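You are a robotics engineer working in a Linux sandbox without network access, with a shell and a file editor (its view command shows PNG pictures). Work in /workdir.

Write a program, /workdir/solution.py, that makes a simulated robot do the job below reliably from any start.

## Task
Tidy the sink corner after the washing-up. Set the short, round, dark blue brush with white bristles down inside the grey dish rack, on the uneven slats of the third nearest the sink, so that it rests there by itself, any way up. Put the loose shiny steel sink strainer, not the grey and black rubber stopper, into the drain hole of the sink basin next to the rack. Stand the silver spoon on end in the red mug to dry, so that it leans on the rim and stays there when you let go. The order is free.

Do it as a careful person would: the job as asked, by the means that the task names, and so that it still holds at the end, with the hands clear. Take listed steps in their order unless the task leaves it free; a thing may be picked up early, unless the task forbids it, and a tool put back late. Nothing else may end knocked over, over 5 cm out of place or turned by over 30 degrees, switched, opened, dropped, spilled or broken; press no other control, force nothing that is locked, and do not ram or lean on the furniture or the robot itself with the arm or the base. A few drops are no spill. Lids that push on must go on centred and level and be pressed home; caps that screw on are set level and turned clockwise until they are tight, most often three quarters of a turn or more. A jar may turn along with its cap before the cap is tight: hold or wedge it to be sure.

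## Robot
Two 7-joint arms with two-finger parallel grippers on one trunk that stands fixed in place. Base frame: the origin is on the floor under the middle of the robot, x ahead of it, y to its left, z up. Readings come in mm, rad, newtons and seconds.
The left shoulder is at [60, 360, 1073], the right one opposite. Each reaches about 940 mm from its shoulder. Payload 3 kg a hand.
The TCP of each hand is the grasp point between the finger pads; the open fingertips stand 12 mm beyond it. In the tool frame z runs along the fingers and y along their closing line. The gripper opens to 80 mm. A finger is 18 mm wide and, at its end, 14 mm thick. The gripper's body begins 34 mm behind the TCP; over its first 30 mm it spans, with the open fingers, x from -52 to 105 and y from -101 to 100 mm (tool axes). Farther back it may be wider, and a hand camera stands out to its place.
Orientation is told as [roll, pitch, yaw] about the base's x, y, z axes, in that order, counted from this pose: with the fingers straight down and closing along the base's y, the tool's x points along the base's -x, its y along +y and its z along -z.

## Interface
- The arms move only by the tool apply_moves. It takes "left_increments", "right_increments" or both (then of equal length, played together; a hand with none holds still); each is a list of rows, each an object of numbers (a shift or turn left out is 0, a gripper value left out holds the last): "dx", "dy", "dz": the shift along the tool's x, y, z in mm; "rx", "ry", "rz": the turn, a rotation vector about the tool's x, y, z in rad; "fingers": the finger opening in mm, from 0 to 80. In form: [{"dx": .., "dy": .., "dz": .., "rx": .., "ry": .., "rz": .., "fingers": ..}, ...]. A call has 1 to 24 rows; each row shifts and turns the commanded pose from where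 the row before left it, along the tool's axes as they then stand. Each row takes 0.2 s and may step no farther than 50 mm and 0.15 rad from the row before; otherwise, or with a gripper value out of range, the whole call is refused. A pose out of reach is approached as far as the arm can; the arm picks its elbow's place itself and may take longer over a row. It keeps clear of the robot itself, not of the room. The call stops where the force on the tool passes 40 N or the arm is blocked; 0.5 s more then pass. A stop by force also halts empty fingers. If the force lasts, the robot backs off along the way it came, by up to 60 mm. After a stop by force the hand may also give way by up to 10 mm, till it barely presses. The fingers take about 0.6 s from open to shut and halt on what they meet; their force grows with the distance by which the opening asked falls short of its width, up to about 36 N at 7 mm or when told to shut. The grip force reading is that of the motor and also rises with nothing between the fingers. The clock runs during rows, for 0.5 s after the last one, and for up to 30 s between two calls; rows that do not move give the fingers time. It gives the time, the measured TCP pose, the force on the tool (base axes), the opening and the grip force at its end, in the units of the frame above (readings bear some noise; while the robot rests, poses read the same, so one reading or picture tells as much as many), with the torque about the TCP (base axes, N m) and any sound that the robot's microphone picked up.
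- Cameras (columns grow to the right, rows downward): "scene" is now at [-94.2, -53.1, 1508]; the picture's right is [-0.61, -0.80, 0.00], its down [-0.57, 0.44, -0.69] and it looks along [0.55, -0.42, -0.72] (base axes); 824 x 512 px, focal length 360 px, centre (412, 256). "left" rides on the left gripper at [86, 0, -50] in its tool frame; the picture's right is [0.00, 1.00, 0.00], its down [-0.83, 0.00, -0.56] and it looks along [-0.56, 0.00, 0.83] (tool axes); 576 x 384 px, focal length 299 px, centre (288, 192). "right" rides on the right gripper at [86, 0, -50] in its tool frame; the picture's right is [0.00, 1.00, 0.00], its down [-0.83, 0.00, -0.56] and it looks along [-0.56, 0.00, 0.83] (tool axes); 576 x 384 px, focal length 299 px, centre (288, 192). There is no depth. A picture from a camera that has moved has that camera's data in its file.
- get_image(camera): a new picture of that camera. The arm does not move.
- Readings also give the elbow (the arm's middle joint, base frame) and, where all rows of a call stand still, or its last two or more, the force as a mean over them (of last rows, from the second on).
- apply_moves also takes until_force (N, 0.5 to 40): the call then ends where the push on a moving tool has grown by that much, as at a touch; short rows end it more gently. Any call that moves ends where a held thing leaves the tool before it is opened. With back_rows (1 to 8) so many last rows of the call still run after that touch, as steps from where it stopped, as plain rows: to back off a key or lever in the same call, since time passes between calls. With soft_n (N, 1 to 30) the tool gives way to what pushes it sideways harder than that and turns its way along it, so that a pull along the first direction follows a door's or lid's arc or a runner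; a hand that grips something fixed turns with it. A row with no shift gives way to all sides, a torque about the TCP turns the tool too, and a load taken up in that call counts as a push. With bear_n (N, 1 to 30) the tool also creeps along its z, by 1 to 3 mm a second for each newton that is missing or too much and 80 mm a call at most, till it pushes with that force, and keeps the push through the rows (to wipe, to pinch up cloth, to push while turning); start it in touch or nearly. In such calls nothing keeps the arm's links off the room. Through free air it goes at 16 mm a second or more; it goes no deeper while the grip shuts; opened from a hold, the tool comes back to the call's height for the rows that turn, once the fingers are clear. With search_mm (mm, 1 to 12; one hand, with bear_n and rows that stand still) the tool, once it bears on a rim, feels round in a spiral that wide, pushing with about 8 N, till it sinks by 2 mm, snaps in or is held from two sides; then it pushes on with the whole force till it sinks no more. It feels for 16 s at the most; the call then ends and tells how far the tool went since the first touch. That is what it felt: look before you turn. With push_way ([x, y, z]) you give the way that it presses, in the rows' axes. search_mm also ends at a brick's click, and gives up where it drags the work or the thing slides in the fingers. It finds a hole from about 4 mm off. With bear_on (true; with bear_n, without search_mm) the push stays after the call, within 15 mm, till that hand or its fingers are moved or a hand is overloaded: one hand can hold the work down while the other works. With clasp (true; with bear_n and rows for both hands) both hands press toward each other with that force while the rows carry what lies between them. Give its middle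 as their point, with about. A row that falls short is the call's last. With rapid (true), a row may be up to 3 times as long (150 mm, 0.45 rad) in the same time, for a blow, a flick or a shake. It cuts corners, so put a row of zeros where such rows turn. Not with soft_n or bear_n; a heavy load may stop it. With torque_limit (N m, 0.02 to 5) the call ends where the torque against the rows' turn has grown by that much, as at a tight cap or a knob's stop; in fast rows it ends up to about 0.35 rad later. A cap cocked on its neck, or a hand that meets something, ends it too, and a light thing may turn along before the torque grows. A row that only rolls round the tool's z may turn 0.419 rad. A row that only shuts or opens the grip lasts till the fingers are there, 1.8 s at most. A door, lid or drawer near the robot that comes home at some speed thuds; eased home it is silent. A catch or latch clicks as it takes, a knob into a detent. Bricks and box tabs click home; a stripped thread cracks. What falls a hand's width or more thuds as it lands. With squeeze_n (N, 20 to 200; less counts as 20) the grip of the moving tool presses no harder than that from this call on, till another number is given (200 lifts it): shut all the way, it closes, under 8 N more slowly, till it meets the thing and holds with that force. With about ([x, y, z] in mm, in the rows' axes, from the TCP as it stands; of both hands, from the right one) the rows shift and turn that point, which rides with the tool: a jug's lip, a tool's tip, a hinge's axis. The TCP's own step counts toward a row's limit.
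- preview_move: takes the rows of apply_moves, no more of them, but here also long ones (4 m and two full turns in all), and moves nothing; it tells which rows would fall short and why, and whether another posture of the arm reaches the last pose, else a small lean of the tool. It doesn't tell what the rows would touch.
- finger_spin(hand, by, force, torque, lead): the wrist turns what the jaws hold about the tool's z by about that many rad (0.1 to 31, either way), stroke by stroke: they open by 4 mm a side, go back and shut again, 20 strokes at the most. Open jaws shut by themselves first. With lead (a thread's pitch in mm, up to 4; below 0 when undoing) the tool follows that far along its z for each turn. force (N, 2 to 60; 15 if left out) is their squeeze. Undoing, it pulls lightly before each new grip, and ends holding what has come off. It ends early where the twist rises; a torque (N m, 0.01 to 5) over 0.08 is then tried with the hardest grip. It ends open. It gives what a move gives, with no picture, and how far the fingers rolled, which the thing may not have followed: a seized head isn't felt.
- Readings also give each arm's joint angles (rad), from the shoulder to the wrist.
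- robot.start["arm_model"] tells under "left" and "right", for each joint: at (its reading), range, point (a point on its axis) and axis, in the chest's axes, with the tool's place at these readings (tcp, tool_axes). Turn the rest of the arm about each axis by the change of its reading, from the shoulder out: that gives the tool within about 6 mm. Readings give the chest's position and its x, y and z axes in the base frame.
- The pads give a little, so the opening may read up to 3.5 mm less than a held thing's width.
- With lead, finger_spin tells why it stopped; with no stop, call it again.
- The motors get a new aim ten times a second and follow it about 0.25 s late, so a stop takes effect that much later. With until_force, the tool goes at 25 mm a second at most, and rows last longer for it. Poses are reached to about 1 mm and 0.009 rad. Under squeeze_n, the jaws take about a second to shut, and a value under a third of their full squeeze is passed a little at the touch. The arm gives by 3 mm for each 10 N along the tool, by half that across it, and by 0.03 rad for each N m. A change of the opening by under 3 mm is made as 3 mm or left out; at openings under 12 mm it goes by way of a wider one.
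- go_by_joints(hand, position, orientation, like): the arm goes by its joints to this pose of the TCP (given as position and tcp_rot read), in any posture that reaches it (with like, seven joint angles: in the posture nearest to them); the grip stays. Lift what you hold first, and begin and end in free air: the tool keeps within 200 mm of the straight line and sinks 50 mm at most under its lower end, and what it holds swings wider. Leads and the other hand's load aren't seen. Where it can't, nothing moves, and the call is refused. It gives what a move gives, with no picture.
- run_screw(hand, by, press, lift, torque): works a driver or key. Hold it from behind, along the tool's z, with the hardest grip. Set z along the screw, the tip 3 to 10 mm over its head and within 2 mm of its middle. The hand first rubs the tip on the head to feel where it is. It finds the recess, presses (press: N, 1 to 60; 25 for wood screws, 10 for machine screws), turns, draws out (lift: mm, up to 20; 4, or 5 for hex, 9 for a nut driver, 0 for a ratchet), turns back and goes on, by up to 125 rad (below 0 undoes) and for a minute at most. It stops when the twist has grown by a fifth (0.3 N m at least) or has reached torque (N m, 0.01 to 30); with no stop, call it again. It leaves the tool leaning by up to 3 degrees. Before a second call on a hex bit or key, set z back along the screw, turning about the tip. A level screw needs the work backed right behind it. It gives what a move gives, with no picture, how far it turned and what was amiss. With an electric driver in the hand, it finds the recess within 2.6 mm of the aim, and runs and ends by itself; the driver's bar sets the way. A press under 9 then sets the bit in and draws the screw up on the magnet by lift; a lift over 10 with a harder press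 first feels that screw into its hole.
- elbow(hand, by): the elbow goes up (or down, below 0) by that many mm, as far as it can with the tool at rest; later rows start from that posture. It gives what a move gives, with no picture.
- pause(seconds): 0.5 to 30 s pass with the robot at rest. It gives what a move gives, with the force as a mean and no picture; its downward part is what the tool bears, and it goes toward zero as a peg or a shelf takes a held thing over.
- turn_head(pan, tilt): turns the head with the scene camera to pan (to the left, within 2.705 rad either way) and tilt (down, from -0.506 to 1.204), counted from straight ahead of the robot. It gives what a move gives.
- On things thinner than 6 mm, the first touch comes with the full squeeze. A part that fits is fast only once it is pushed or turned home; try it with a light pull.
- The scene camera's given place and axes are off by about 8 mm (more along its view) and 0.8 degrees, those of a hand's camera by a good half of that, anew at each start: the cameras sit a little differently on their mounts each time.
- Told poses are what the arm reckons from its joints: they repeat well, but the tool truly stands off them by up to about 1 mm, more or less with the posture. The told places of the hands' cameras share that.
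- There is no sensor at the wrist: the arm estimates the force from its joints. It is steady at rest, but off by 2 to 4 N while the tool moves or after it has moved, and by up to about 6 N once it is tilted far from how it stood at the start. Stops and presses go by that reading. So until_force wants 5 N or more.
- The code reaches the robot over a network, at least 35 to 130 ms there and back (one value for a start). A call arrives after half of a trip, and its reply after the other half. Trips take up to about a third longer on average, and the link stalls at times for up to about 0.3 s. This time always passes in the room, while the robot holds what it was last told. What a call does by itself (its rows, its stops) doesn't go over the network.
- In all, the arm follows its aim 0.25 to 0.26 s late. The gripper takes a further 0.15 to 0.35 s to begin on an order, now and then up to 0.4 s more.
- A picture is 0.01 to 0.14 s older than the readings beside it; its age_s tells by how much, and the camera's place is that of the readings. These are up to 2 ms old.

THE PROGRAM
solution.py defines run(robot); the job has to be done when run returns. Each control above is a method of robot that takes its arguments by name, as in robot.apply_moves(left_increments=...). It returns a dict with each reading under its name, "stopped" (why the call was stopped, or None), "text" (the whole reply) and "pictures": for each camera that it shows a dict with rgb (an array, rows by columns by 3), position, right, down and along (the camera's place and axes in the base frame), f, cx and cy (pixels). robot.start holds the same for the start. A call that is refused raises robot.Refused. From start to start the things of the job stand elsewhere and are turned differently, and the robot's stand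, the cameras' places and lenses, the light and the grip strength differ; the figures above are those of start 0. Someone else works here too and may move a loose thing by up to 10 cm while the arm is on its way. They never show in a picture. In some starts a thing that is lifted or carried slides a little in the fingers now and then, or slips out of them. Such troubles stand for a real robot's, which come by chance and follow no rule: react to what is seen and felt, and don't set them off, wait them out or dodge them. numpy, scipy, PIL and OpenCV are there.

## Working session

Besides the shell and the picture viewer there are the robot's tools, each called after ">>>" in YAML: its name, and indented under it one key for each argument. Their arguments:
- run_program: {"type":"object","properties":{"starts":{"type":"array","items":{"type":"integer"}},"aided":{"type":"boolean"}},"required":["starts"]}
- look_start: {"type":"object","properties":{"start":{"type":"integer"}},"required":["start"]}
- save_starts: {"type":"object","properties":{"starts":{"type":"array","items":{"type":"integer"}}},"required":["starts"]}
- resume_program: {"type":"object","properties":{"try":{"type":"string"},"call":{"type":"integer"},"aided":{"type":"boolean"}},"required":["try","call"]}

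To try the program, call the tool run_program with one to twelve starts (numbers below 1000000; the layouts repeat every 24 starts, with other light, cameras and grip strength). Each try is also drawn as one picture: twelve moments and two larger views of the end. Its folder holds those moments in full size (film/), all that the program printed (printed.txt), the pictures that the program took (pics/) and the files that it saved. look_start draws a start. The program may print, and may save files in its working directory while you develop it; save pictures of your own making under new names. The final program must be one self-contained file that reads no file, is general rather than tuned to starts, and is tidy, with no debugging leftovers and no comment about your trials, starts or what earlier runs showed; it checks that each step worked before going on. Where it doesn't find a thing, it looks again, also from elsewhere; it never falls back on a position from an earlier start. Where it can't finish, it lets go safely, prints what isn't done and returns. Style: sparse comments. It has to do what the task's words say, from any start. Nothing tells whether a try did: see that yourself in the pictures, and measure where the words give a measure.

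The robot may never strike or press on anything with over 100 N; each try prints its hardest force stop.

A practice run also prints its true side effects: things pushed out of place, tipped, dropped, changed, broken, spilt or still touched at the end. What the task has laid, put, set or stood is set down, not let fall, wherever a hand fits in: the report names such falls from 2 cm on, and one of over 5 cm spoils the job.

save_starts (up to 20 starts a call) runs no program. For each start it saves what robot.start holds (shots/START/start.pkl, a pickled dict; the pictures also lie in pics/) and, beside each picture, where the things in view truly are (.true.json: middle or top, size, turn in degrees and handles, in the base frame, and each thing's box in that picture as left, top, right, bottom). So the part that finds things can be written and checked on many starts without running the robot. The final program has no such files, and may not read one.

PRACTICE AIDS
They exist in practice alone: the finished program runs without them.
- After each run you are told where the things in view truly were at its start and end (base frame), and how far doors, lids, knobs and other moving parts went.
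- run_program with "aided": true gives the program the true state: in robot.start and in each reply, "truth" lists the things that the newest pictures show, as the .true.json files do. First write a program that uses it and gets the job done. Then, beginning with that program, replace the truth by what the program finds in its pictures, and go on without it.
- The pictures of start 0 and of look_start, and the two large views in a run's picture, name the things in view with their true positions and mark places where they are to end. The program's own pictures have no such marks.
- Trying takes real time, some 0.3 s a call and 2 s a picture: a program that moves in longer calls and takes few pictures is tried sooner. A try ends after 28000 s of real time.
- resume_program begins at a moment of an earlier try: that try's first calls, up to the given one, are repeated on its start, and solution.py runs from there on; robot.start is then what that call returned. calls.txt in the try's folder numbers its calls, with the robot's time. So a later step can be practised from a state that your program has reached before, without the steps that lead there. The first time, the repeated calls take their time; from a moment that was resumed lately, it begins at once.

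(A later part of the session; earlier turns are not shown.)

```bash
cd /workdir && cat src/b_vision.py src/things.py
```

```text
# ---------------------------------------------------------------- pictures

Pose = namedtuple("Pose", "at rot")
Fit = namedtuple("Fit", "at rot score")


def blur(image, sigma):
    return cv2.GaussianBlur(image, (0, 0), sigma)


def sample(image, uv):
    uv = (uv - 0.5).astype(np.float32)
    return cv2.remap(image, uv, None, cv2.INTER_LINEAR, borderValue=0)


class Picture:
    """A picture with its camera, and the edges and tints that models are matched to."""

    def __init__(self, data, mount=np.zeros(6), fingers=()):
        self.data, self.fingers = data, fingers
        self.told = Rotation.from_matrix(np.array([data["right"], data["down"], data["along"]]).T).as_matrix()
        self.centre = np.array([data["cx"], data["cy"]], np.float32)
        self.f = float(data["f"])
        self.fields = {}
        self.mount(mount)

    def mount(self, offset):
        """Correct the camera's place by a shift (mm) and a turn (mrad) in its own axes."""
        self.eye = self.data["position"] + self.told @ offset[:3]
        self.axes = self.told @ Rotation.from_rotvec(offset[3:6] / 1000).as_matrix()

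    def project(self, points):
        local = (points - self.eye) @ self.axes
        return self.centre + self.f * local[..., :2] / np.maximum(local[..., 2:], 1)

    def shows(self, points, border=8):
        return (np.abs(self.project(points) - self.centre) < self.centre - border).all(-1)

    def on_level(self, uv, z):
        rays = np.c_[(uv - self.centre) / self.f, np.ones(len(uv))] @ self.axes.T
        return self.eye + rays * (z - self.eye[2]) / rays[:, 2:]

    def free(self):
        """1 where the robot's own fingers are not in the way."""
        mask = np.ones(np.shape(self.data["rgb"])[:2], np.float32)
        for corners in self.fingers:
            cv2.fillConvexPoly(mask, cv2.convexHull(np.int32(self.project(corners))), 0)
        return mask[..., None]

    def logs(self):
        rgb = np.asarray(self.data["rgb"], np.float32)
        return np.log(blur(rgb, 0.7) + 0.12 * rgb.mean())

    def edges(self):
        """Each pixel's edge as the cosine and sine of twice its direction, times its clearness."""
        gx, gy = (cv2.Scharr(self.logs, -1, *order) / 32 for order in ((1, 0), (0, 1)))
        double = np.dstack([(gx * gx - gy * gy).mean(2), (2 * gx * gy).mean(2)])
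        power = np.linalg.norm(double, axis=2)
        size = np.sqrt(power)
        clear = size / (cv2.dilate(size, np.ones((3, 3))) + max(1.5 * np.median(size), 0.012))
        return double * (clear ** 2 / (power + 1e-9))[..., None] * self.free

    def tints(self):
        """How blue, how red, how light and how unlike its surroundings each pixel is."""
        r, g, b = np.moveaxis(self.logs, 2, 0)
        light = self.logs.mean(2)
        blue = b - np.maximum(r, g)
        red = r - np.maximum(g, b)
        usual = cv2.medianBlur(np.uint8(self.logs * 42), 71) / np.float32(42)
        odd = cv2.dilate(np.abs(self.logs - usual).max(2), np.ones((3, 3)))
        return np.dstack([np.clip((blue - np.median(blue) - 0.2) / 0.2, 0, 1),
                          np.clip((red - 0.45) / 0.35, 0, 1),
                          np.tanh((light - cv2.blur(light, (81, 81))) / 0.5),
                          np.clip((odd - 0.08) / 0.2, 0, 1)]) * self.free

    def field(self, reach):
        """Edges and tints, spread so that they are felt from about reach pixels away."""
        level = int(np.clip(np.round(2 * np.log2(reach / 0.6)), 0, 9))
        if level not in self.fields:
            sigma = 0.6 * 2 ** (level / 2)
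            edges = blur(self.edges, sigma) - 0.9 * blur(self.edges, 2 * sigma + 3)
            edges *= np.float32(np.hypot(1.2, sigma) * 1.7)
            size = np.linalg.norm(edges, axis=2, keepdims=True) + 1e-6
            self.fields[level] = edges * np.tanh(size) / size, blur(self.tints, sigma / 2)
        return self.fields[level]


def finger_corners(p, rot, width):
    """Corners of the convex pieces that cover the two fingers."""
    tip, bend, root = (10, 0.5, 16.5, 12.5), (11, 0.5, 21, -13), (15, 12, 42, -42)
    pieces = [np.array([(sx * x, width / 2 + y - 1, z) for x, *ys, z in piece for sx in (1, -1) for y in ys])
              for piece in ((tip, bend), (bend, root))]
    return [p + (piece * [1, side, 1]) @ rot.T for piece in pieces for side in (1, -1)]


def mount_offset(pictures, middle):
    """A hand camera's offset on its mount, from the speckles of the counter seen from several sides."""
    scale, half, patch, slack = 0.8, 190, 20, 26
    steps = np.arange(-half, half, scale)
    grid = np.dstack([*np.meshgrid(middle[0] + steps, middle[1] + steps, indexing="ij"),
                      np.full((len(steps),) * 2, COUNTER_Z)])
    maps = []
    for picture in pictures:
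        grey = sample(picture.logs.mean(2), picture.project(grid))
        maps.append((np.clip(blur(grey, 1) - blur(grey, 5), -0.08, 0.08), picture.shows(grid, 30)))
    pairs = []
    spots = list(itertools.product(range(patch + slack, len(steps) - patch - slack, 22), repeat=2))
    for a, b in itertools.combinations(range(len(pictures)), 2):
        found = []
        for i, j in spots:
            if not (maps[a][1][i, j] and maps[b][1][i, j]):
                continue
            window, piece = (maps[k][0][i - n:i + n + 1, j - n:j + n + 1] for k, n in ((b, patch + slack), (a, patch)))
            match = cv2.matchTemplate(window, piece, cv2.TM_CCOEFF_NORMED)
            u, v = np.unravel_index(match.argmax(), match.shape)
            rivals = match.copy()
            rivals[max(u - 4, 0):u + 5, max(v - 4, 0):v + 5] = 0
            if match[u, v] > max(0.5, rivals.max() / 0.7) and 0 < min(u, v) and max(u, v) < 2 * slack:
                fine = [(lo - hi) / (2 * (lo - 2 * mid + hi))
                        for lo, mid, hi in (match[u - 1:u + 2, v], match[u, v - 1:v + 2])]
                shift = np.array([u - slack + fine[0], v - slack + fine[1], 0]) * scale
                found.append((pictures[a].project(grid[i, j]), pictures[b].project(grid[i, j] + shift)))
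        if len(found) > 3:
            pairs.append((pictures[a], pictures[b], np.array(found)))
    if len(pairs) < 3:
        return None

    play = np.array([[4.5, 4.5, 8, 8, 8, 8]] + [[0.5, 0.5, 0.5, 1.5, 1.5, 1.5]] * len(pictures))

    def misses(x, soft):
        offsets = x.reshape(-1, 6) * play
        for picture, own in zip(pictures, offsets[1:]):
            picture.mount(offsets[0] + own)
        apart = np.concatenate([b.project(a.on_level(uv[:, 0], COUNTER_Z)) - uv[:, 1] for a, b, uv in pairs]).ravel()
        return np.r_[x, np.sign(apart) * np.sqrt(np.log1p((apart / soft) ** 2))]

    rough = least_squares(misses, np.zeros(play.size), args=(3,))
    fine = least_squares(misses, rough.x, args=(0.4,))
    doubt = np.sqrt(np.diag(np.linalg.inv(fine.jac.T @ fine.jac)))[:3] * play[0, :3]
    return fine.x[:6] * play[0] if doubt.max() < 2 and np.median(np.abs(fine.fun)) < 0.5 else None


# ---------------------------------------------------------------- shapes

BLUE, RED, LIGHT, ODD = np.eye(4)
Look = namedtuple("Look", "points tangents weights spots tints")


def trace(points, step, weight=1.0):
    """Points along a line of corners, with their directions and weights."""
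    points = np.array(points, float)
    run = np.r_[0, np.cumsum(np.linalg.norm(np.diff(points, axis=0), axis=1))]
    n = max(round(run[-1] / step), 1)
    at = (np.arange(n) + 0.5) * run[-1] / n
    ahead, middle, behind = (np.stack([np.interp(at + d, run, c) for c in points.T], 1) for d in (1, 0, -1))
    return middle, unit(ahead - behind), np.full(n, weight)


def ring(radius, z):
    return heading(np.linspace(0, 360, 73)) * radius + UP * z


def frame(x0, x1, y0, y1, z, rounding):
    corners = [(x1 - rounding, y1 - rounding), (x0 + rounding, y1 - rounding),
               (x0 + rounding, y0 + rounding), (x1 - rounding, y0 + rounding)]
    line = np.vstack([[x, y, z] + rounding * heading(90 * k + np.linspace(0, 90, 7))
                      for k, (x, y) in enumerate(corners)])
    return np.vstack([line, line[0]])


class Outline:
    """A shape whose edges are the same from every side."""

    def __init__(self, traces, spots=(), tints=()):
        points, tangents, weights = map(np.concatenate, zip(*traces))
        self.look = Look(points, tangents, weights / weights.sum(),
                         np.reshape(spots, (-1, 3)), np.reshape(tints, (-1, 4)) / max(len(spots), 1))

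    def seen(self, eye, at, rot, alike):
        yield np.arange(len(at)), rot, self.look


class Turned:
    """A shape turned about z; its profile lists radius, height, crease and the tint up to the next point."""

    def __init__(self, profile, step, colour):
        self.rh = np.array([p[:2] for p in profile], float)
        self.creases = [p[2] for p in profile]
        self.tints = [p[3] if len(p) > 3 else None for p in profile]
        self.step, self.colour = step, colour
        self.solid = np.zeros((800, 320), np.uint8)
        cv2.fillPoly(self.solid, [np.int32(self.rh * 4 + [0, 400])], 1)

    def visible(self, points, normals, eye):
        path = (points + 0.6 * normals)[:, None] + unit(eye - points)[:, None] * np.geomspace(1, 130, 70)[:, None]
        cells = np.stack([np.hypot(path[..., 0], path[..., 1]), path[..., 2]], -1) * 4 + [0, 400]
        return ~sample(self.solid, cells).any(1)

    @functools.cache
    def look(self, polar, distance):
        """The creases, outlines and tinted spots that show from an eye in the x-z plane."""
        eye = heading(0, polar) * distance
        runs = np.diff(self.rh, axis=0)
        outward = unit(runs[:, ::-1] * [1, -1])
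        edges, spots = [], []
        for k, (r, h) in enumerate(self.rh[1:-1], 1):
            points, tangents, _ = trace(ring(r, h), self.step)
            before, after = (unit(flat(points)) * nr + UP * nh for nr, nh in outward[k - 1:k + 1])
            outline = dot(before, eye - points) * dot(after, eye - points) < 0
            edges.append((points, tangents, np.maximum(self.creases[k], outline), unit(before + after)))
        for k, (nr, nh) in enumerate(outward):
            (r0, h0), (r1, h1) = self.rh[k:k + 2]
            graze = (nr * r0 + nh * (h0 - eye[2])) / (nr * eye[0] + 1e-9)
            for side in (1, -1) if abs(graze) < 1 and nr > 0 else ():
                out = np.array([graze, side * np.sqrt(1 - graze ** 2), 0])
                length = np.linalg.norm(runs[k])
                points, tangents, weights = trace([out * r0 + UP * h0, out * r1 + UP * h1], self.step)
                edges.append((points, tangents, weights * length / len(points) / self.step,
                              np.tile(out * nr + UP * nh, (len(points), 1))))
            if self.tints[k] is not None:
                for r, h in trace(self.rh[k:k + 2], 2 * self.step)[0]:
                    points = trace(ring(r, h), 2 * self.step)[0]
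                    normals = unit(flat(points)) * nr + UP * nh
                    facing = dot(normals, unit(eye - points))
                    shown = (facing > 0.15) & self.visible(points, normals, eye)
                    tints = np.outer(facing[shown], self.tints[k]) * min(np.linalg.norm(runs[k]), 9)
                    spots.append((points[shown], tints))
        points, tangents, weights, normals = map(np.concatenate, zip(*edges))
        weights = weights * np.linalg.norm(np.cross(tangents, unit(eye - points)), axis=1)
        shown = self.visible(points, normals, eye) & (weights > 0)
        places, tints = map(np.concatenate, zip(*spots))
        return Look(points[shown], tangents[shown], weights[shown] / weights[shown].sum(),
                    places, tints * self.colour / (np.abs(tints).sum() + 20))

    def seen(self, eye, at, rot, alike):
        axis, toward = rot[:, :, 2], eye - at
        near = across(toward + 1e-3, axis)
        facing = np.stack([near, np.cross(axis, near), axis], -1)
        coarse = 3 if alike else 10
        keys = np.round(angle(toward, axis) / coarse) * coarse * 100
        keys += np.round(4 * np.log(np.maximum(np.linalg.norm(toward, axis=1), 70)))
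        for key in keys[:1] if alike else np.unique(keys):
            group = np.arange(len(at)) if alike else np.flatnonzero(keys == key)
            yield group, facing[group], self.look(key // 100, np.exp(key % 100 / 4))


def match(shape, pictures, at, rot, reach, thin=1, alike=False):
    """How well each pose of a shape agrees with the pictures, to within reach mm."""
    score, in_view = np.zeros((2, len(at)))
    for picture in pictures:
        shown = np.flatnonzero(picture.shows(at, -100))
        if not len(shown):
            continue
        depth = np.median((at[shown] - picture.eye) @ picture.axes[:, 2])
        edges, tints = picture.field(reach * picture.f / max(depth, 50))
        for part in np.array_split(shown, len(shown) // 20000 + 1):
            for group, facing, look in shape.seen(picture.eye, at[part], rot[part], alike):
                group = part[group]
                turned = (picture.axes.T @ facing).astype(np.float32).swapaxes(0, 1)
                origin = ((at[group] - picture.eye) @ picture.axes).astype(np.float32).T[:, :, None]

                def pixels(points):
                    x, y, z = turned @ points.T.astype(np.float32) + origin
                    z = np.maximum(z, 1)
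                    return x / z, y / z, np.stack([x / z, y / z], -1) * picture.f + picture.centre

                x, y, uv = pixels(look.points[::thin])
                tx, ty, tz = turned @ look.tangents[::thin].T.astype(np.float32)
                du, dv = tx - x * tz, ty - y * tz
                edge = sample(edges, uv)
                agree = (edge[..., 0] * (dv * dv - du * du) - edge[..., 1] * 2 * du * dv) / (du * du + dv * dv + 1e-6)
                total = agree @ look.weights[::thin]
                if len(look.spots):
                    tint = sample(tints, pixels(look.spots[::thin])[2])
                    total += np.einsum("nmk,mk->n", tint, look.tints[::thin])
                score[group] += total * thin
                in_view[group] += sample(picture.free, uv) @ look.weights[::thin] * thin
    return score / np.maximum(in_view, 0.35 if len(pictures) == 1 else 1.4)


def displaced(pose, x, pivot):
    """Poses shifted and turned about a pivot, all in a pose's own axes, in mm and degrees."""
    turned = pose.rot @ Rotation.from_rotvec(x[:, 3:], degrees=True).as_matrix()
    return pose.at + x[:, :3] @ pose.rot.T + (pose.rot - turned) @ pivot, turned


def refine(shape, pictures, pose, play, reaches, pivot=(0, 0, 0)):
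    """Climb from a pose to the best fit within about that play."""
    mean, root = np.zeros(6), np.eye(6)
    for reach in np.repeat(reaches, 4):
        x = mean + rng.normal(size=(110, 6)) @ root.T
        x[0] = mean
        score = match(shape, pictures, *displaced(pose, x * play, pivot), reach, alike=True) - 0.002 * dot(x, x)
        best = x[np.argsort(-score)[:12]]
        root = np.linalg.cholesky(0.4 * root @ root.T + 0.05 * (best - mean).T @ (best - mean))
        mean = best.mean(0)
    at, rot = displaced(pose, mean[None] * play, pivot)
    return Fit(at[0], rot[0], match(shape, pictures, at, rot, reaches[-1], alike=True)[0])


def shortlist(shape, pictures, at, rot, count, reach=4):
    """The best of many poses, no two alike."""
    keep = np.argsort(-match(shape, pictures, at, rot, reach * 1.3, thin=5))[:max(len(at) // 25, 1500)]
    at, rot = at[keep], rot[keep]
    score = match(shape, pictures, at, rot, reach)
    found = []
    while len(found) < count and np.isfinite(score.max()):
        i = score.argmax()
        found.append(Pose(at[i], rot[i]))
        apart = np.linalg.norm(at - at[i], axis=1) / reach
        score[apart < 10] *= 0.85
        score[(apart < 3) & (np.abs(rot - rot[i]).max((1, 2)) < 0.5)] = -np.inf
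    return found


def search(shape, pictures, at, rot, play, reach=3.5, finest=0.5, count=5):
    """The best fits that many poses lead to, the best one first."""
    reaches = np.geomspace(reach, finest, 4)
    fits = [refine(shape, pictures, pose, play, reaches) for pose in shortlist(shape, pictures, at, rot, count, reach)]
    return sorted(fits, key=lambda fit: -fit.score)


def spread_out(middle, half, step):
    xs, ys = (np.arange(-h, h + 1, step) for h in np.broadcast_to(half, 2))
    return middle + np.array([(x, y, 0) for x in xs for y in ys], float)


def each_with_each(places, rots):
    return np.repeat(places, len(rots), 0), np.tile(rots, (len(places), 1, 1))


# ---------------------------------------------------------------- the kitchen and its things

KITCHEN_SHAPE = Outline(
    [trace([(343, -600, 105), (343, 885, 105), (343, 885, 0), (-294, 875, 0), (-294, -600, 0)], 20, 0.7),
     trace([(343, 700, 0), (343, 885, 0)], 20),
     trace(frame(-242, 290, -620, 250, 2, 30)[7:21], 20), trace(frame(-200, 190, -180, 195, 0, 60), 20),
     trace(ring(60, -152), 12), trace(ring(43, -155), 12)],
    [(343, y, 75) for y in range(-180, 860, 60)] + [(243, -189, z) for z in range(60, 300, 20)],
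    [-0.3 * LIGHT] * 30)
DRAIN_SHAPE = Outline(
    [trace(ring(r, z), 5) for r, z in ((63.5, 14.5), (57.5, 14.5), (43, 10.5), (24, -16.5), (4, -17.5))])
DRAIN_PROFILE = (24, 43, 43.1, 46, 58, 64), (728, 742, 755.5, 759, 759.5, BASIN_Z)
RACK_GAPS = -154.4 + 28.15 * np.arange(12)
RACK_SHAPE = Outline(
    [trace(frame(-152, 162, -177, 177, 0, 20), 8), trace(frame(-161, 171, -187, 199, 48, 24), 8, 1.5)]
    + [trace([(-148, y + side, 0), (158, y + side, 0)], 26, 0.15) for y in RACK_GAPS for side in (-4, 4)],
    [(x, y + side, 0) for x in range(-140, 160, 48) for y in RACK_GAPS for side in (0, 14)],
    [-0.1 * LIGHT, 0.1 * LIGHT] * 84)
BRUSH_SHAPE = Turned(
    [(0, -55, 0, BLUE), (10, -53.5, 0, BLUE), (16.5, -50, 0, BLUE), (19, -44.5, 0), (19, -41.5, 0.5, BLUE),
     (27, -41, 0, BLUE), (29.3, -38, 0, BLUE), (29.3, -32, 0.7, -LIGHT), (24, -17, 0, -LIGHT),
     (22.5, -10, 0, -LIGHT), (23, -4, 0.7, LIGHT), (27, -2.5, 0, LIGHT), (29.5, 3, 0, LIGHT),
     (29.5, 10, 0, LIGHT), (27, 15, 0.7), (22, 16.5, 0), (0, 17, 0)], 3.5, 0.6)
STRAINER_SHAPE = Turned(
    [(0, -28.5, 0), (3, -28.5, 0), (3, -7, 0, -LIGHT), (14, -6.3, 0, -LIGHT), (21, -3.5, 0, -LIGHT),
     (24, -1, 0.8), (23, 0.5, 0), (33, 3.5, 0), (36.8, 6.5, 0), (37.6, 10, 0), (38, 19.5, 0), (39.2, 20.7, 1),
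     (37, 21.2, 0.6), (36.4, 8.8, 0.8), (24, 2, 0), (2.5, 1, 0), (2.5, 19.3, 0), (6.5, 20.5, 0),
     (7.9, 23.5, 2.5), (6, 26.5, 0), (0, 28, 0)], 3.5, 0.1)
STOPPER_SHAPE = Turned(
    [(0, -19, 0), (38, -19, 0), (38, -9, 0), (42, -7.5, 0.5), (42, -3, 1, LIGHT), (33, 6, 1, -LIGHT),
     (29, 12, 0, -LIGHT), (22, 15, 0.5), (20, 17.5, 0.3, -LIGHT), (13, 16, 1), (13, 7, 0), (0, 7, 0)], 4, 0.5)
MUG_SHAPE = Turned(
    [(0, -47, 0), (33, -47, 0.5, RED), (37.5, -41, 0, RED), (39, -20, 0, RED), (39.3, 46, 0), (39, 47.5, 1),
     (36, 47.5, 0.6, -RED), (33.5, -40, 0.4), (0, -40, 0)], 5, 0.7)
HANDLE_SHAPE = Outline(
    [trace([(42, y, 33), (60, y, 36), (73, y, 22)], 5) for y in (-7, 7)],
    [(48, 0, 31), (60, 0, 31), (70, 0, 20), (70, 0, 5), (62, 0, -10), (48, 0, -22)], [RED] * 6)
SPOON_SIDE = np.array(
    [(-95, 0, -6.5), (-92, 5.8, -7), (-80, 6.6, -7.5), (-70, 6.3, -7.3), (-50, 5.6, -4.5), (-25, 4.2, 0.2),
     (0, 2.9, 4.9), (15, 2.4, 7.6), (26, 3, 7.2), (33, 4.1, 6), (38, 10.6, 5.2), (46, 16.4, 4.2),
     (56, 19.4, 4), (65, 19.5, 4), (76, 17.5, 4.3), (86, 12.5, 5.2), (92, 6.8, 5.6), (94, 0, 5.5)])


def on_spoon(x, y=0):
    return np.stack(np.broadcast_arrays(x, y, np.interp(x, *SPOON_SIDE.T[::2])), -1)


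def spoon_shape(bowl, on, beside, calm):
    """The spoon's outline, with grids of spots on it that stand out and beside it that do not."""
    on, beside = ([on_spoon(x, y) for xs, ys in grids for x in xs for y in ys] for grids in (on, beside))
    traces = [trace(part * [1, side, 1], 4, weight)
              for side in (1, -1) for part, weight in ((SPOON_SIDE[:9], 1), (SPOON_SIDE[8:], bowl))]
    return Outline(traces, on + beside, [0.55 * ODD] * len(on) + [-calm * ODD] * len(beside))


SPOON_SHAPE = spoon_shape(
    2.5, [(range(-84, 24, 9), [0]), ((48, 58, 68, 78), (-9, 0, 9))],
    [((40, 55, 70, 85), (-30, 30)), ((-80, -50, -20, 10), (-15, 15)), ((-108, 106), (-6, 6))], 0.75)
DEEP_SPOON_SHAPE = spoon_shape(
    0.7, [(range(-84, -10, 7), [0])], [(range(-84, -10, 14), (-15, 15)), ((-114, -108), [0])], 0.2)
HELD_SPOON_SHAPE = spoon_shape(3.5, [], [], 0)

BOWL = np.array([62.0, 0.0, 0.0])
KNOB = np.array([0.0, 0.0, 23.5])
PIN = np.array([0.0, 0.0, -21.0])
SEATED_Z = 735.0
LEANING_Z = 755.0


@dataclass(eq=False)
class Thing:
    """A loose thing, in its own axes."""
    name: str
    shape: object
    sure: float             # the score from which a fit counts
    play: tuple             # how far a fit may stray from a resting pose, in mm and degrees
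    rests: list             # the height of its middle, its roll, its pitch and a step in yaw, for each way to rest
    drums: list             # its bulk as an obstacle
    balls: list = ()        # its bulk as a load
    opening: float = 0
    widths: tuple = ()      # the grip reads between these two while it holds the thing
    squeeze: float = 40
    held_shape: object = None
    loose: tuple = ()       # how far it tends to slide and pivot between the fingers
    tip: tuple = ()         # the point that has to hit its mark
    slack: float = 0        # by how much that point may be off

    def solids(self, pose):
        return [(pose.at + pose.rot @ middle, pose.rot @ axis, *size) for middle, axis, *size in self.drums]

    def bulk(self, pose):
        balls = np.array(self.balls, float)
        return np.c_[pose.at + balls[:, :3] @ pose.rot.T, balls[:, 3]]

    def resting(self, places, yaws=None):
        poses = [each_with_each(places + UP * height, turn(UP, np.arange(0, 360, step) if yaws is None else yaws)
                                @ turn([0, 1, 0], pitch) @ turn([1, 0, 0], roll))
                 for height, roll, pitch, step in self.rests]
        return map(np.concatenate, zip(*poses))


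BRUSH = Thing("brush", BRUSH_SHAPE, 0.55, (5, 5, 5, 10, 10, 0),
              [(29, 0, 90, 20), (55, 0, 0, 360), (48, 0, 180, 360)],
              [((0, 0, -5), UP, 31, 50)], [(0, 0, z, 32) for z in (-28, 0, 22)], 74, (20, 68))
STRAINER = Thing("strainer", STRAINER_SHAPE, 0.28, (5, 5, 5, 10, 10, 0),
                 [(23, 0, 45, 24), (9, 0, 17, 40), (27, 0, 162, 40), (29, 0, 180, 360)],
                 [((0, 0, 8), UP, 40, 15), ((0, 0, 0), UP, 8, 28)], [(0, 0, 8, 41), (0, 0, -22, 8)],
                 24, (1, 19), 40, STRAINER_SHAPE, loose=(4, 1, 4, 1.5, 16, 0), tip=(0, 0, -28), slack=5)
SPOON = Thing("spoon", SPOON_SHAPE, 0.4, (5, 5, 0.7, 8, 1.5, 4),
              [(9, 0, 0, 6), (9, 15, 0, 6), (9, -15, 0, 6), (9, 180, 2, 6)],
              [((0, 0, 0), (1, 0, 0), 10, 95), ((64, 0, 0), UP, 30, 8)],
              [(x, 0, 0, r) for x, r in ((-88, 10), (-60, 8), (0, 10), (30, 12), (55, 21), (75, 21))],
              24, (0.8, 16), 20, HELD_SPOON_SHAPE, loose=(1.5, 0.8, 1.5, 8, 10, 1), tip=(94.5, 0, 3), slack=9)
MUG = Thing("mug", MUG_SHAPE, 0.36, (5, 5, 1, 0, 0, 0), [(47.5, 0, 0, 360)],
            [((0, 0, 0), UP, 40, 48), ((56, 0, 5), (0, 1, 0), 30, 8)])
STOPPER = Thing("stopper", STOPPER_SHAPE, 0.42, (5, 5, 3, 3, 3, 0), [(16, 0, 0, 360)],
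                [((0, 0, 0), UP, 45, 19)])


def in_drain(drain):
    """The strainer's poses from seated to leaning in the drain."""
    places = np.vstack([spread_out(drain + UP * z, 9, 3) for z in np.arange(SEATED_Z, LEANING_Z + 9, 4)])
    axes = [heading(np.arange(0, 360, 450 / tilt), tilt) for tilt in np.arange(0.1, 45, 7)]
    return each_with_each(places, aim(UP, np.vstack(axes)))


def lodged(drain):
    """The poses in which the strainer can come to rest when it falls into the drain's recess."""
    out, tilt, yaw = np.meshgrid(np.arange(0, 70, 3), np.arange(30, 181, 7.5), np.arange(0, 360, 12), indexing="ij")
    rots = aim(UP, heading(yaw, tilt))
    skin = np.vstack([ring(r, h)[::2] for r, h in STRAINER_SHAPE.rh] + [PIN])
    points = np.moveaxis(np.float32(rots) @ np.float32(skin.T), 3, 0)
    height = (np.interp(np.hypot(points[0] + out[..., None], points[1]), *DRAIN_PROFILE) - points[2]).max(-1)
    steady = height < np.maximum(minimum_filter(height, 3, mode=("nearest", "nearest", "wrap")) + 0.5, BASIN_Z)
    spins = turn(UP, np.arange(0, 360, 8))[:, None]
    at = apply(spins, np.stack([out, 0 * out, height], -1)[steady])
    return drain + at.reshape(-1, 3), (spins @ rots[steady]).reshape(-1, 3, 3)


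def standing(up, toward, spin):
    """The spoon's axes with its handle along up and its hollow turned by spin from toward."""
    face = apply(turn(up, spin), across(toward, up))
    return np.stack([-up, np.cross(up, face), face], -1)


def in_mug(mug):
    """The spoon's poses when it leans on the mug's rim."""
    yaw, spin, lean, out = np.array(list(itertools.product(
        range(0, 360, 6), range(0, 360, 90), (14, 19, 24, 29, 34, 38), (30, 34, 38, 42)))).T
    up = heading(yaw, lean)
    rim = mug.at + 47.5 * UP + heading(yaw) * out[:, None]
    return rim + up * (93 - 88 / up[:, 2:]), standing(up, -heading(yaw), spin)
```

```bash
cd /workdir && cat src/c_job.py
```

```text
# ---------------------------------------------------------------- grasps and set-downs

def chain(p, rot, first, second, lengths):
    """Poses that back away from p, by two lengths along first and two more along second."""
    a, b, c, d = lengths
    steps = [0 * first, a * first, b * first, b * first + c * second, b * first + (c + d) * second]
    return np.stack([p + step for step in steps], 1), np.repeat(rot[:, None], 5, 1)


ESCAPE = [(-1, 1), (-1, 1), (-0.5, 1)]


def brush_grasp(body, arm, brush):
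    """Across the waist, from whatever side is free."""
    axis = brush.rot[:, 2]
    top = across(UP + [1e-3, 0, 0], axis)

    def build(x):
        roll, lean, flip, skew, lift = x.T[:5]
        back = apply(turn(axis, roll), top)
        closing = np.cross(axis, back)
        along = -apply(turn(closing, lean), back)
        rot = turn(back, skew) @ square(along, closing * np.sign(flip)[:, None])
        short = np.maximum(29 + 19 * np.abs(np.sin(np.radians(lean))) - 34 * np.cos(np.radians(lean)), -1.5)
        p = brush.at - 11 * axis + back * np.minimum(short, 6)[:, None]
        first = across(-rot[:, :, 2] + UP * lift[:, None], rot[:, :, 1])
        slant = angle(along, -UP) if abs(axis[2]) > 0.7 else lean
        cost = (slant / 18) ** 2 + (skew / 6) ** 2 + (np.clip(short, 0, 6) / 3) ** 2
        return *chain(p, rot, first, unit(first + x[:, 5:]), (15, 45, 25, 25)), cost

    span, lean = (180, 75) if abs(axis[2]) > 0.7 else (55, 50)
    bounds = [(-span, span), (-lean, lean), (-1, 1), (-12, 12), (0, 1), *ESCAPE]
    return body.choose(arm, bounds, build, BRUSH.opening, ignore=[BRUSH], touch=9, effort=10)


def brush_set_down(body, arm, held):
    """On its side in the middle of the third of the rack nearest the sink."""
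    level = aim(held.rot[:, 2], [0, -1, 0])

    def build(x):
        yaw, roll, dx, dy = x.T
        rot = turn(UP, yaw) @ turn([0, 1, 0], roll) @ level
        middle = body.room.rack + np.stack([dx, dy - 98, 0 * dx + SLATS_Z + 29.5], 1)
        cost = (np.sin(np.radians(yaw)) / 0.35) ** 2 + (dx / 60) ** 2 + (dy / 10) ** 2
        cost += (angle(rot[:, :, 2], -UP) / 20) ** 2
        return *chain(middle - apply(rot, held.at), rot, UP, UP, (30, 55, 25, 25)), cost

    bounds = [(-180, 180), (-180, 180), (-80, 60), (-15, 15)]
    return body.choose(arm, bounds, build, BRUSH.opening, touch=5, effort=9)


def strainer_grasp(body, arm, strainer):
    """By the knob, as nearly along the strainer's axis as the room allows."""
    axis = strainer.rot[:, 2]

    def build(x):
        off, about, lift = x.T[:3]
        closing = apply(turn(axis, about), strainer.rot[:, 0])
        back = apply(turn(closing, off), axis)
        sin, cos = np.sin(np.radians(off))[:, None], np.cos(np.radians(off))[:, None]
        short = np.maximum(39.2 * np.abs(sin) - 2.8 * cos - 32, -4)
        p = strainer.at + strainer.rot @ KNOB + back * short + np.cross(back, closing) * 2 * sin
        first = unit(back + axis * lift[:, None])
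        cost = (np.maximum(np.abs(off) - 45, 0) / 5) ** 2 + np.abs(off) / 10
        return *chain(p, square(-back, closing), first, unit(first + x[:, 3:]), (10, 32, 28, 28)), cost

    bounds = [(-76, 76), (-180, 180), (0, 0.6), *ESCAPE]
    return body.choose(arm, bounds, build, STRAINER.opening, ignore=[STRAINER], touch=12, effort=14, margin=10)


def strainer_set_down(body, arm, held, seat):
    """Upright and down to its seat, or else leaning in the drain so that it can be taken anew."""
    level = aim(held.rot[:, 2], UP)
    hinge = unit(np.cross(-level[:, 2], UP) + [1e-9, 0, 0])
    off = angle(-level[:, 2], UP)

    def build(x):
        yaw, tilt = x.T[:2]
        rot = turn(UP, yaw) @ turn(hinge, tilt) @ level
        p = body.room.drain + UP * (SEATED_Z if seat else LEANING_Z) - apply(rot, held.at)
        cost = np.zeros(len(x)) if seat else ((tilt - 20) / 6) ** 2
        return *chain(p, rot, UP, unit(UP + x[:, 2:] @ np.eye(2, 3)), (20, 50, 35, 35)), cost

    bounds = [(-180, 180), (0, 0 if seat else off), (-0.6, 0.6), (-0.6, 0.6)]
    return body.choose(arm, bounds, build, STRAINER.opening, touch=30, effort=9, margin=8)


def pin_grasp(body, arm, strainer):
    """An overturned strainer by its pin, from so far to the side that the hand can tip it back."""
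    axis = -strainer.rot[:, 2]

    def build(x):
        off, about, lift = x.T[:3]
        closing = apply(turn(axis, about), strainer.rot[:, 0])
        back = apply(turn(closing, -off), axis)
        first = unit(back + axis * lift[:, None])
        p = strainer.at + strainer.rot @ PIN + 3 * back
        cost = ((off - 70) / 8) ** 2
        return *chain(p, square(-back, closing), first, unit(first + x[:, 3:]), (15, 35, 28, 28)), cost

    bounds = [(20, 70), (-180, 180), (0, 3), *ESCAPE]
    return body.choose(arm, bounds, build, STRAINER.opening, ignore=[STRAINER], touch=12, effort=14, margin=10)


def strainer_tip_back(body, arm, held):
    """On its edge on the basin's floor, leaning toward the pin, so that it settles the right way up."""
    radii, heights = STRAINER_SHAPE.rh.T

    def build(x):
        yaw, lean, roll, dx, dy = x.T[:5]
        back = heading(yaw, lean)
        rot = turn(UP, yaw) @ turn([0, 1, 0], lean) @ turn(UP, roll) @ TOOL_DOWN
        tilt = np.radians(angle(rot @ held.rot[:, 2], UP))[:, None]
        height = BASIN_Z + 5 + (radii * np.sin(tilt) - heights * np.cos(tilt)).max(1)
        middle = body.room.drain + np.stack([dx, dy, height], 1)
        cost = (np.degrees(tilt[:, 0]) / 75) ** 8 + (np.maximum(100 - np.hypot(dx, dy), 0) / 10) ** 2
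        return *chain(middle - rot @ held.at, rot, back, unit(UP + back + x[:, 5:]), (20, 50, 30, 30)), cost

    bounds = [(-180, 180), (20, 75), (-60, 60), (-115, 105), (-95, 110), *ESCAPE]
    return body.choose(arm, bounds, build, 70, touch=8, effort=14, margin=10)


def on_handle(spoon, floor, x, flip):
    """The hand at a place on the lying spoon's handle, tilted and rolled; also how far short the pads' middle stays."""
    place, tilt, roll = x.T
    ahead = unit(flat(spoon.rot[..., 0]))
    side = apply(turn(ahead, roll), np.cross(UP, ahead))
    along = apply(turn(side, -tilt), np.cross(side, ahead))
    rot = square(along, side * flip)
    handle = spoon.at + apply(spoon.rot, on_spoon(place))
    short = (floor + 1 + np.abs(rot[:, 2]) @ [9, SPOON.opening / 2 + 10, 12] - handle[:, 2]) / -along[:, 2]
    return handle - along * short[:, None], rot, short - 7 * np.abs(np.tan(np.radians(tilt)))


SPOON_HOLD = np.array([-32.0, 32.0, 0.0])


def spoon_grasp(body, arm, spoon, flip):
    """By the edges of the handle, with the fingers pointing toward the bowl."""
    def build(x):
        p, rot, short = on_handle(spoon, body.room.support(spoon.at), x, flip)
        cost = (((x - SPOON_HOLD) / (6, 9, 4)) ** 2).sum(1) + (np.maximum(short - 6, 0) / 1.2) ** 2
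        cost += 8 * (rot[:, :, 0] @ spoon.rot[:, 0] < 0)  # the camera should see the bowl
        return *chain(p, rot, UP, UP, (15, 50, 30, 30)), cost

    bounds = [(-42, -18), (0, 42), (-12, 12)]
    return body.choose(arm, bounds, build, SPOON.opening, ignore=[SPOON], touch=9, effort=7, margin=8)


def leeway(room, spoon):
    """The level room beside points along the lying spoon."""
    line = spoon.at[..., None, :] + flat(spoon.rot[..., None, :, 0]) * np.linspace(-92, 92, 7)[:, None]
    free = np.minimum(room.gap(line + 35 * UP, [SPOON]), np.minimum(room.over_top(line), room.off_towel(line)))
    return free - 10 * np.abs(room.support(line) - room.support(spoon.at)[..., None])


def cramp(room, spoon):
    """Cost of how little room the lying spoon and the best hold on it have."""
    hand, axes, _ = on_handle(spoon, room.support(spoon.at), SPOON_HOLD + 0 * spoon.at, -1)
    space = room.gap(hand[:, None] + HAND_BALLS[:, :3] @ axes.swapaxes(1, 2), [SPOON]) - HAND_BALLS[:, 3]
    return (np.maximum(30 - leeway(room, spoon).min(1), 0) / 10) ** 2 + (np.maximum(22 - space.min(1), 0) / 4) ** 2


def spoon_slide(body, arm, spoon):
    """The shut fingertips on the spoon's bowl, and the stroke that slides it into the open."""
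    room, bowl = body.room, spoon.at + spoon.rot @ BOWL
    wanted = np.minimum(leeway(room, spoon), 32)

    def build(x):
        dx, dy, spin, delay, yaw, lean = x.T
        rot = turn(UP, yaw) @ turn([0, 1, 0], lean) @ TOOL_DOWN
        p = bowl - 12 * rot[:, :, 2] + 9 * rot[:, :, 0] * np.tanh(6 * rot[:, 2, :1])
        points, rots = chain(p, rot, UP, UP, (18, 50, 30, 30))
        cost = (np.hypot(dx, dy) / 120) ** 2 + (spin / 90) ** 2 + (lean / 15) ** 2
        for share in (0.25, 0.5, 0.75, 1):
            at, turned = bowl + share * x[:, :2] @ np.eye(2, 3), turn(UP, spin * share ** 2 ** delay)
            moved = Pose(at + turned @ (spoon.at - bowl), turned @ spoon.rot)
            cost += (np.maximum(wanted - leeway(room, moved), 0).max(1) / 6) ** 2
            points = np.concatenate([(at + apply(turned, p - bowl))[:, None], points], 1)
            rots = np.concatenate([(turned @ rot)[:, None], rots], 1)
        return points, rots, cost + cramp(room, moved)

    bounds = [(-160, 160), (-220, 220), (-110, 110), (-1, 2), (-180, 180), (-35, 35)]
    plan = body.choose(arm, bounds, build, 0, ignore=[SPOON], touch=9, effort=12, margin=10)
    return plan and (plan._replace(poses=plan.poses[4:]), plan.poses[3::-1])


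def off_the_handle(p, rot):
    """The hand's way out from the standing spoon: back, then up."""
    return [p - back * rot[..., 2] + up * UP for back, up in ((22, 0), (45, 0), (45, 35), (45, 70))]


def spoon_set_down(body, arm, held, mug):
    """Bowl down at one side of the mug's floor, the handle just short of the rim across from it."""
    def build(x):
        yaw, spin, lean = x.T
        out, up = heading(yaw), heading(yaw, lean)
        rot = standing(up, -out, spin) @ held.rot.T
        tip = flat(mug.at) - 14 * out + UP * (MUG_FLOOR_Z + 1)
        p = tip - apply(rot, held.at + held.rot @ SPOON.tip)
        cost = ((lean - 22) / 5) ** 2 + (np.sin(np.radians(spin)) / 0.6) ** 2 + (spin / 130) ** 2
        cost += (np.maximum(70 - body.room.over_top(p), 0) / 30) ** 2
        way_in = chain(p, rot, unit(UP + 0.16 * out), UP, (25, 70, 35, 30))[0]
        points = np.concatenate([np.stack(off_the_handle(p, rot)[::-1], 1), way_in], 1)
        return points, np.repeat(rot[:, None], 9, 1), cost

    plan = body.choose(arm, [(-180, 180), (-180, 180), (10, 22)], build, SPOON.opening, effort=8)
    return plan and plan._replace(poses=plan.poses[4:])
```

```bash
cd /workdir && head -300 src/d_job.py
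```

```text
# ---------------------------------------------------------------- looking

class Eyes:
    """Takes pictures from good places."""

    def __init__(self, body):
        self.body = body
        self.head = np.array(body.state["pictures"]["scene"]["position"])
        self.mounts = {}

    def picture(self, camera):
        body, arm = self.body, self.body.arms.get(camera)
        data = body.call("get_image", camera=camera)["pictures"][camera]
        fingers = finger_corners(*body.pose(arm), body.width(arm)) if arm else ()
        return Picture(data, self.mounts.get(camera, np.zeros(6)), fingers)

    def glance(self, target):
        x, y, z = target - self.head
        self.body.call("turn_head", pan=float(np.arctan2(y, x)), tilt=float(min(np.arctan2(-z, np.hypot(x, y)), 1.2)))
        return self.picture("scene")

    def view(self, arm, target, distance, way=UP, taken=()):
        """A hand camera's picture of the target, from about that way but apart from those taken."""
        room = self.body.room

        def build(x):
            yaw, tilt, roll, far = x.T
            back = heading(yaw, tilt)
            rot = turn(back, roll) @ aim(CAMERA_ALONG, -back)
            sight = target + back[:, None] * (far[:, None] * np.linspace(0.3, 1, 6))[..., None]
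            cost = (angle(back, way) / 22) ** 2 + ((far - distance) / 25) ** 2
            cost += (np.maximum(25 - room.gap(sight, ignore=[SPOON, STRAINER]).min(1), 0) / 6) ** 2
            for picture in taken:
                cost += (np.maximum(40 - angle(back, -picture.axes[:, 2]), 0) / 7) ** 2
            return (sight[:, -1] - rot @ CAMERA_AT)[:, None], rot[:, None], cost

        bounds = [(-180, 180), (0, 65), (-180, 180), (0.8 * distance, 1.5 * distance)]
        plan = self.body.choose(arm, bounds, build, 80, margin=30, stay=1.2)
        if plan is None:
            raise OutOfSight(f"the {arm.side} hand finds no place to look from")
        self.body.travel(arm, plan.q)
        return self.picture(arm.side)

    def views(self, arm, target, distance, way=UP, taken=()):
        first = self.view(arm, target, distance, way, taken)
        return [first, self.view(arm, target, distance, way, [first])]

    def calibrate(self, arm):
        """Find how the arm's camera sits on its mount; gives the pictures of the counter that it took."""
        middle = self.body.room.drain + [-160, 480, COUNTER_Z]
        pictures, offset = [], None
        for y, distance in ((-80, 300), (10, 210), (90, 300), (-40, 230), (50, 260)):
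            pictures.append(self.view(arm, middle + [-10, y, 0], distance, UP, pictures[-3:]))
            offset = mount_offset(pictures, middle) if len(pictures) > 2 else None
            if offset is not None:
                break
        self.mounts[arm.side] = np.zeros(6) if offset is None else offset
        for picture in pictures:
            picture.mount(self.mounts[arm.side])
        return pictures


# ---------------------------------------------------------------- the job

STATIONS = np.array([(225, 0, MAT_Z), (-170, 370, COUNTER_Z), (-170, 620, COUNTER_Z), (0, 0, BASIN_Z),
                     (105, 400, SLATS_Z), (-230, 100, DECK_Z), (50, 770, COUNTER_Z)])
NO_TURN = np.eye(3)[None]
Load = namedtuple("Load", "thing grasp width held")


class Job:
    def __init__(self, robot):
        self.body = Body(robot)
        self.eyes = Eyes(self.body)
        self.room = None
        self.arm = None
        self.load = None
        self.places = {}
        self.checked = {}
        self.spoon_tried = False
        self.slides = 0

    # ------------------------------------------------------------ getting ready

    def clear_view(self):
        """Draw both hands back and out to the sides."""
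        rows = {}
        for arm, side in zip(self.body.arms.values(), (-1, 1)):
            p, rot = self.body.pose(arm)
            back, out = np.array([300, p[1], 1250]), np.array([280, 600 * side, 1220])
            rows[f"{arm.side}_increments"] = [dict(zip(("dx", "dy", "dz"), (rot.T @ leg / n).tolist()))
                                              for leg, n in ((back - p, 9), (out - back, 15)) for _ in range(n)]
        self.body.call("apply_moves", **rows)

    def find_kitchen(self):
        pictures = [self.eyes.picture("scene")]
        poses = each_with_each(spread_out(np.array([600, -350, COUNTER_Z]), (300, 600), 10), NO_TURN)
        for y in (-100, 400, -600):
            pictures.append(self.eyes.glance(np.array([600, y, COUNTER_Z])))
            fit = search(KITCHEN_SHAPE, pictures, *poses, (20, 20, 15, 1, 1, 1), 12, 3)[0]
            if fit.score > 0.5:
                self.room = self.body.room = Room(fit.at)
                return
        raise Trouble("the sink was not found")

    def find_fixture(self, name, shape, middle, distance):
        pictures = []
        for half in (51, 99, 150):
            pictures += self.eyes.views(self.arm, middle, distance)
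            poses = each_with_each(spread_out(middle, half, 3), NO_TURN)
            fit = max(search(shape, pictures, *poses, (2, 2, 1, 0, 0, 1), 2, count=8),
                      key=lambda fit: fit.score - np.linalg.norm(fit.at - middle) / 1000)
            if fit.score > 0.28:
                return flat(fit.at)
        raise Trouble(f"the {name} was not found")

    def survey(self):
        self.clear_view()
        self.find_kitchen()
        room = self.room
        counter = room.drain + [-100, 450, COUNTER_Z]
        self.spot(MUG, [self.eyes.glance(counter)], counter, (200, 420))
        self.use(self.body.arms["right"])
        room.drain = self.find_fixture("drain", DRAIN_SHAPE, room.drain + UP * DRAIN_Z, 240)
        room.rack = self.find_fixture("rack", RACK_SHAPE, Room(room.drain).rack + UP * SLATS_Z, 370)
        ledge = room.drain + [220, 40, MAT_Z]
        pictures = self.eyes.views(self.arm, ledge, 340)
        for thing in (STOPPER, BRUSH, STRAINER):
            self.spot(thing, pictures, ledge, (110, 220))

    def park(self):
        """Move the working arm out of the other's way and the head's view."""
        if self.arm is None:
            return
        side = [1, 1 if self.arm.side == "left" else -1, 1]

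        def build(x):
            cost = ((x[:, :3] - [280, 600, 1200]) ** 2).sum(1) / 100 ** 2 + (x[:, 3] / 60) ** 2
            return (x[:, :3] * side)[:, None], (turn(UP, x[:, 3]) @ TOOL_DOWN)[:, None], cost

        sights = [(self.eyes.head, self.room.drain + station) for station in STATIONS[:4]]
        bounds = [(150, 420), (450, 800), (1120, 1320), (-90, 90)]
        plan = self.body.choose(self.arm, bounds, build, 80, margin=50, sights=sights)
        if plan is None:
            raise Trouble(f"no place to park the {self.arm.side} arm")
        self.body.travel(self.arm, plan.q)
        self.arm = None

    def use(self, arm):
        if arm is not self.arm:
            self.park()
            self.arm = arm
        if arm.side not in self.eyes.mounts:
            pictures = self.eyes.calibrate(arm)
            if SPOON not in self.places:
                self.spot(SPOON, pictures, self.room.drain + [-170, 540, COUNTER_Z], (120, 300))

    def look_at(self, target, distance, way=UP, taken=()):
        """Two pictures from the nearer hand."""
        self.use(min(self.body.arms.values(),
                     key=lambda arm: np.linalg.norm(flat(target - arm.shoulder)) - 300 * (arm is self.arm)))
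        if self.body.width(self.arm) < 70:
            self.body.grip(self.arm, 80)
        return self.eyes.views(self.arm, target, distance, way, taken)

    # ------------------------------------------------------------ finding things

    def note(self, thing, pose):
        self.places[thing] = pose
        self.room.things[thing] = thing.solids(pose)

    def seek(self, thing, pictures, middle, half):
        """The best fit of a thing at rest round the middle."""
        room = self.room
        places = spread_out(middle, half, 6)
        places[:, 2] = room.support(places)
        free = (room.over_top(places) > 0) & (room.gap(places + 25 * UP, ignore=[thing]) > 3)
        free &= np.linalg.norm(flat(places) - room.drain, axis=1) > 70
        if thing is STRAINER and STOPPER in self.places:
            free &= np.linalg.norm(flat(places - self.places[STOPPER].at), axis=1) > 50
        fits = [Fit(middle, np.eye(3), 0)]
        if free.any():
            fits += search(thing.shape, pictures, *thing.resting(places[free]), thing.play)
        if thing is STRAINER and np.linalg.norm(flat(middle) - room.drain) < 150:
            for poses in (in_drain(room.drain), lodged(room.drain)):
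                fits += search(thing.shape, pictures, *poses, np.multiply(thing.play, 0.5), 1.5, count=8)
        if thing is SPOON:
            at, rot, _ = max(fits, key=lambda fit: fit.score)
            yaws = np.degrees(np.arctan2(rot[1, 0], rot[0, 0])) + np.array([-2, 0, 2])
            poses = SPOON.resting(spread_out(flat(at) + UP * room.support(at), 14, 2), yaws)
            fits += search(SPOON.shape, pictures, *poses, np.multiply(SPOON.play, 0.5), 1.5, count=8)
        if thing is SPOON and self.spoon_tried:
            mug = self.seek(MUG, pictures, self.places[MUG].at, 114)
            if mug.score > MUG.sure:
                fits += search(DEEP_SPOON_SHAPE, pictures, *in_mug(mug), (3, 3, 3, 20, 5, 5), 2.5, 0.7, 8)
        fit = max(fits, key=lambda fit: fit.score)
        if thing is MUG:
            poses = each_with_each(fit.at[None], turn(UP, np.arange(0, 360, 6)))
            fit = fit._replace(rot=poses[1][match(HANDLE_SHAPE, pictures, *poses, 3).argmax()])
        return fit

    def spot(self, thing, pictures, middle, half):
        """Note where the thing seems to be in pictures from afar."""
        fit = self.seek(thing, pictures, middle, half)
        if fit.score > 0.8 * thing.sure:
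            self.note(thing, fit)

    def inspect(self, thing, guess):
        """Measure the thing from close by; tells whether it is round about the guess."""
        earlier = []
        for _ in range(4):
            way = unit(UP + guess.rot[:, 2] * (thing is STRAINER and guess.rot[2, 2] > 0))
            pictures = self.look_at(guess.at, 190 if thing in (BRUSH, STRAINER) else 230, way, earlier)
            fit = self.seek(thing, earlier + pictures, guess.at, 114)
            if fit.score > thing.sure * (0.9 if earlier else 1.1) and np.linalg.norm(fit.at - guess.at) < 60:
                self.note(thing, fit)
                return True
            if fit.score > 0.8 * thing.sure:
                guess = fit
            elif earlier:
                break
            earlier = pictures
        return False

    def find(self, thing):
        """Look where the thing was last, then all over the corner."""
        last = self.places.get(thing)
        with contextlib.suppress(OutOfSight):
            if last and self.inspect(thing, last):
                return self.places[thing]
        stations = self.room.drain + STATIONS
        start = last.at if last else stations[1 if thing in (SPOON, MUG) else 0]
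        for station in sorted(stations, key=lambda station: np.linalg.norm(flat(station - start))):
            with contextlib.suppress(OutOfSight):
                guess = self.seek(thing, self.look_at(station, 320), station, 198)
                if guess.score > 0.75 * thing.sure and self.inspect(thing, guess):
                    return self.places[thing]
        raise NotFound(f"the {thing.name} was not found")

    def confirm(self, thing):
        """Make sure that the thing still lies where it was measured."""
        pose, picture = self.places[thing], self.eyes.picture(self.arm.side)
        fit = refine(thing.shape, [picture], pose, np.multiply(thing.play, 0.3), (1.5, 0.8))
        before = self.checked.get(thing)
        disproved = before is not None and np.linalg.norm(before - pose.at) < 4
        if not disproved and (fit.score < 0.8 * thing.sure or np.linalg.norm(fit.at - pose.at) > 6):
            self.checked[thing] = pose.at
            raise Trouble(f"the {thing.name} is not where it was")

    # ------------------------------------------------------------ holding things

    def hold(self, load):
        self.load, self.arm.load = load, load.thing.bulk(load.held)

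    def let_go(self, width=None):
        """Open the fingers and note where the load has gone."""
        thing, held = self.load.thing, self.load.held
        p, rot = self.body.pose(self.arm)
        self.load, self.arm.load = None, np.zeros((0, 4))
        self.note(thing, Pose(p + rot @ held.at, rot @ held.rot))
        self.body.grip(self.arm, width or thing.opening)

    def check_grip(self):
        if not self.load or self.body.width(self.arm) > self.load.thing.widths[0]:
            return
        thing = self.load.thing
        self.let_go()
        below = flat(self.places[thing].at)
        self.note(thing, Pose(below + UP * (self.room.support(below) + thing.rests[0][0]), self.places[thing].rot))
        raise Trouble(f"the {thing.name} has slipped out of the fingers")

    def check_load(self):
        """See how the load sits between the fingers; tells whether that has changed."""
        self.check_grip()
        thing, held = self.load.thing, self.load.held
        if not thing.loose:
            return False
        (p, rot), pictures = self.body.pose(self.arm), [self.eyes.picture(self.arm.side)]
        known = Pose(p + rot @ held.at, rot @ held.rot)
        pinch = ([0, 0, 6] - held.at) @ held.rot
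        tried = displaced(known, rng.normal(size=(12000, 6)) * thing.loose, pinch)
        play = np.maximum(np.divide(thing.loose, 4), 0.4)

        def strayed(fit, point):
            return np.linalg.norm(fit.at - known.at + (fit.rot - known.rot) @ point)

        fit = max((refine(thing.held_shape, pictures, guess, play, (1, 0.6, 0.4), pinch)
                   for guess in [known] + shortlist(thing.held_shape, pictures, *tried, 6, 0.8)),
                  key=lambda fit: fit.score - strayed(fit, thing.tip) / 1000 - strayed(fit, pinch) / 100)
        shifted = strayed(fit, thing.tip) > thing.slack
        if shifted:
            self.hold(self.load._replace(held=Pose(rot.T @ (fit.at - p), rot.T @ fit.rot)))
        return shifted

    @contextlib.contextmanager
    def approach(self, thing, plan, opening):
        """Bring the fingers near the thing, seeing on the way that it is still there."""
        self.use(plan.arm)
```

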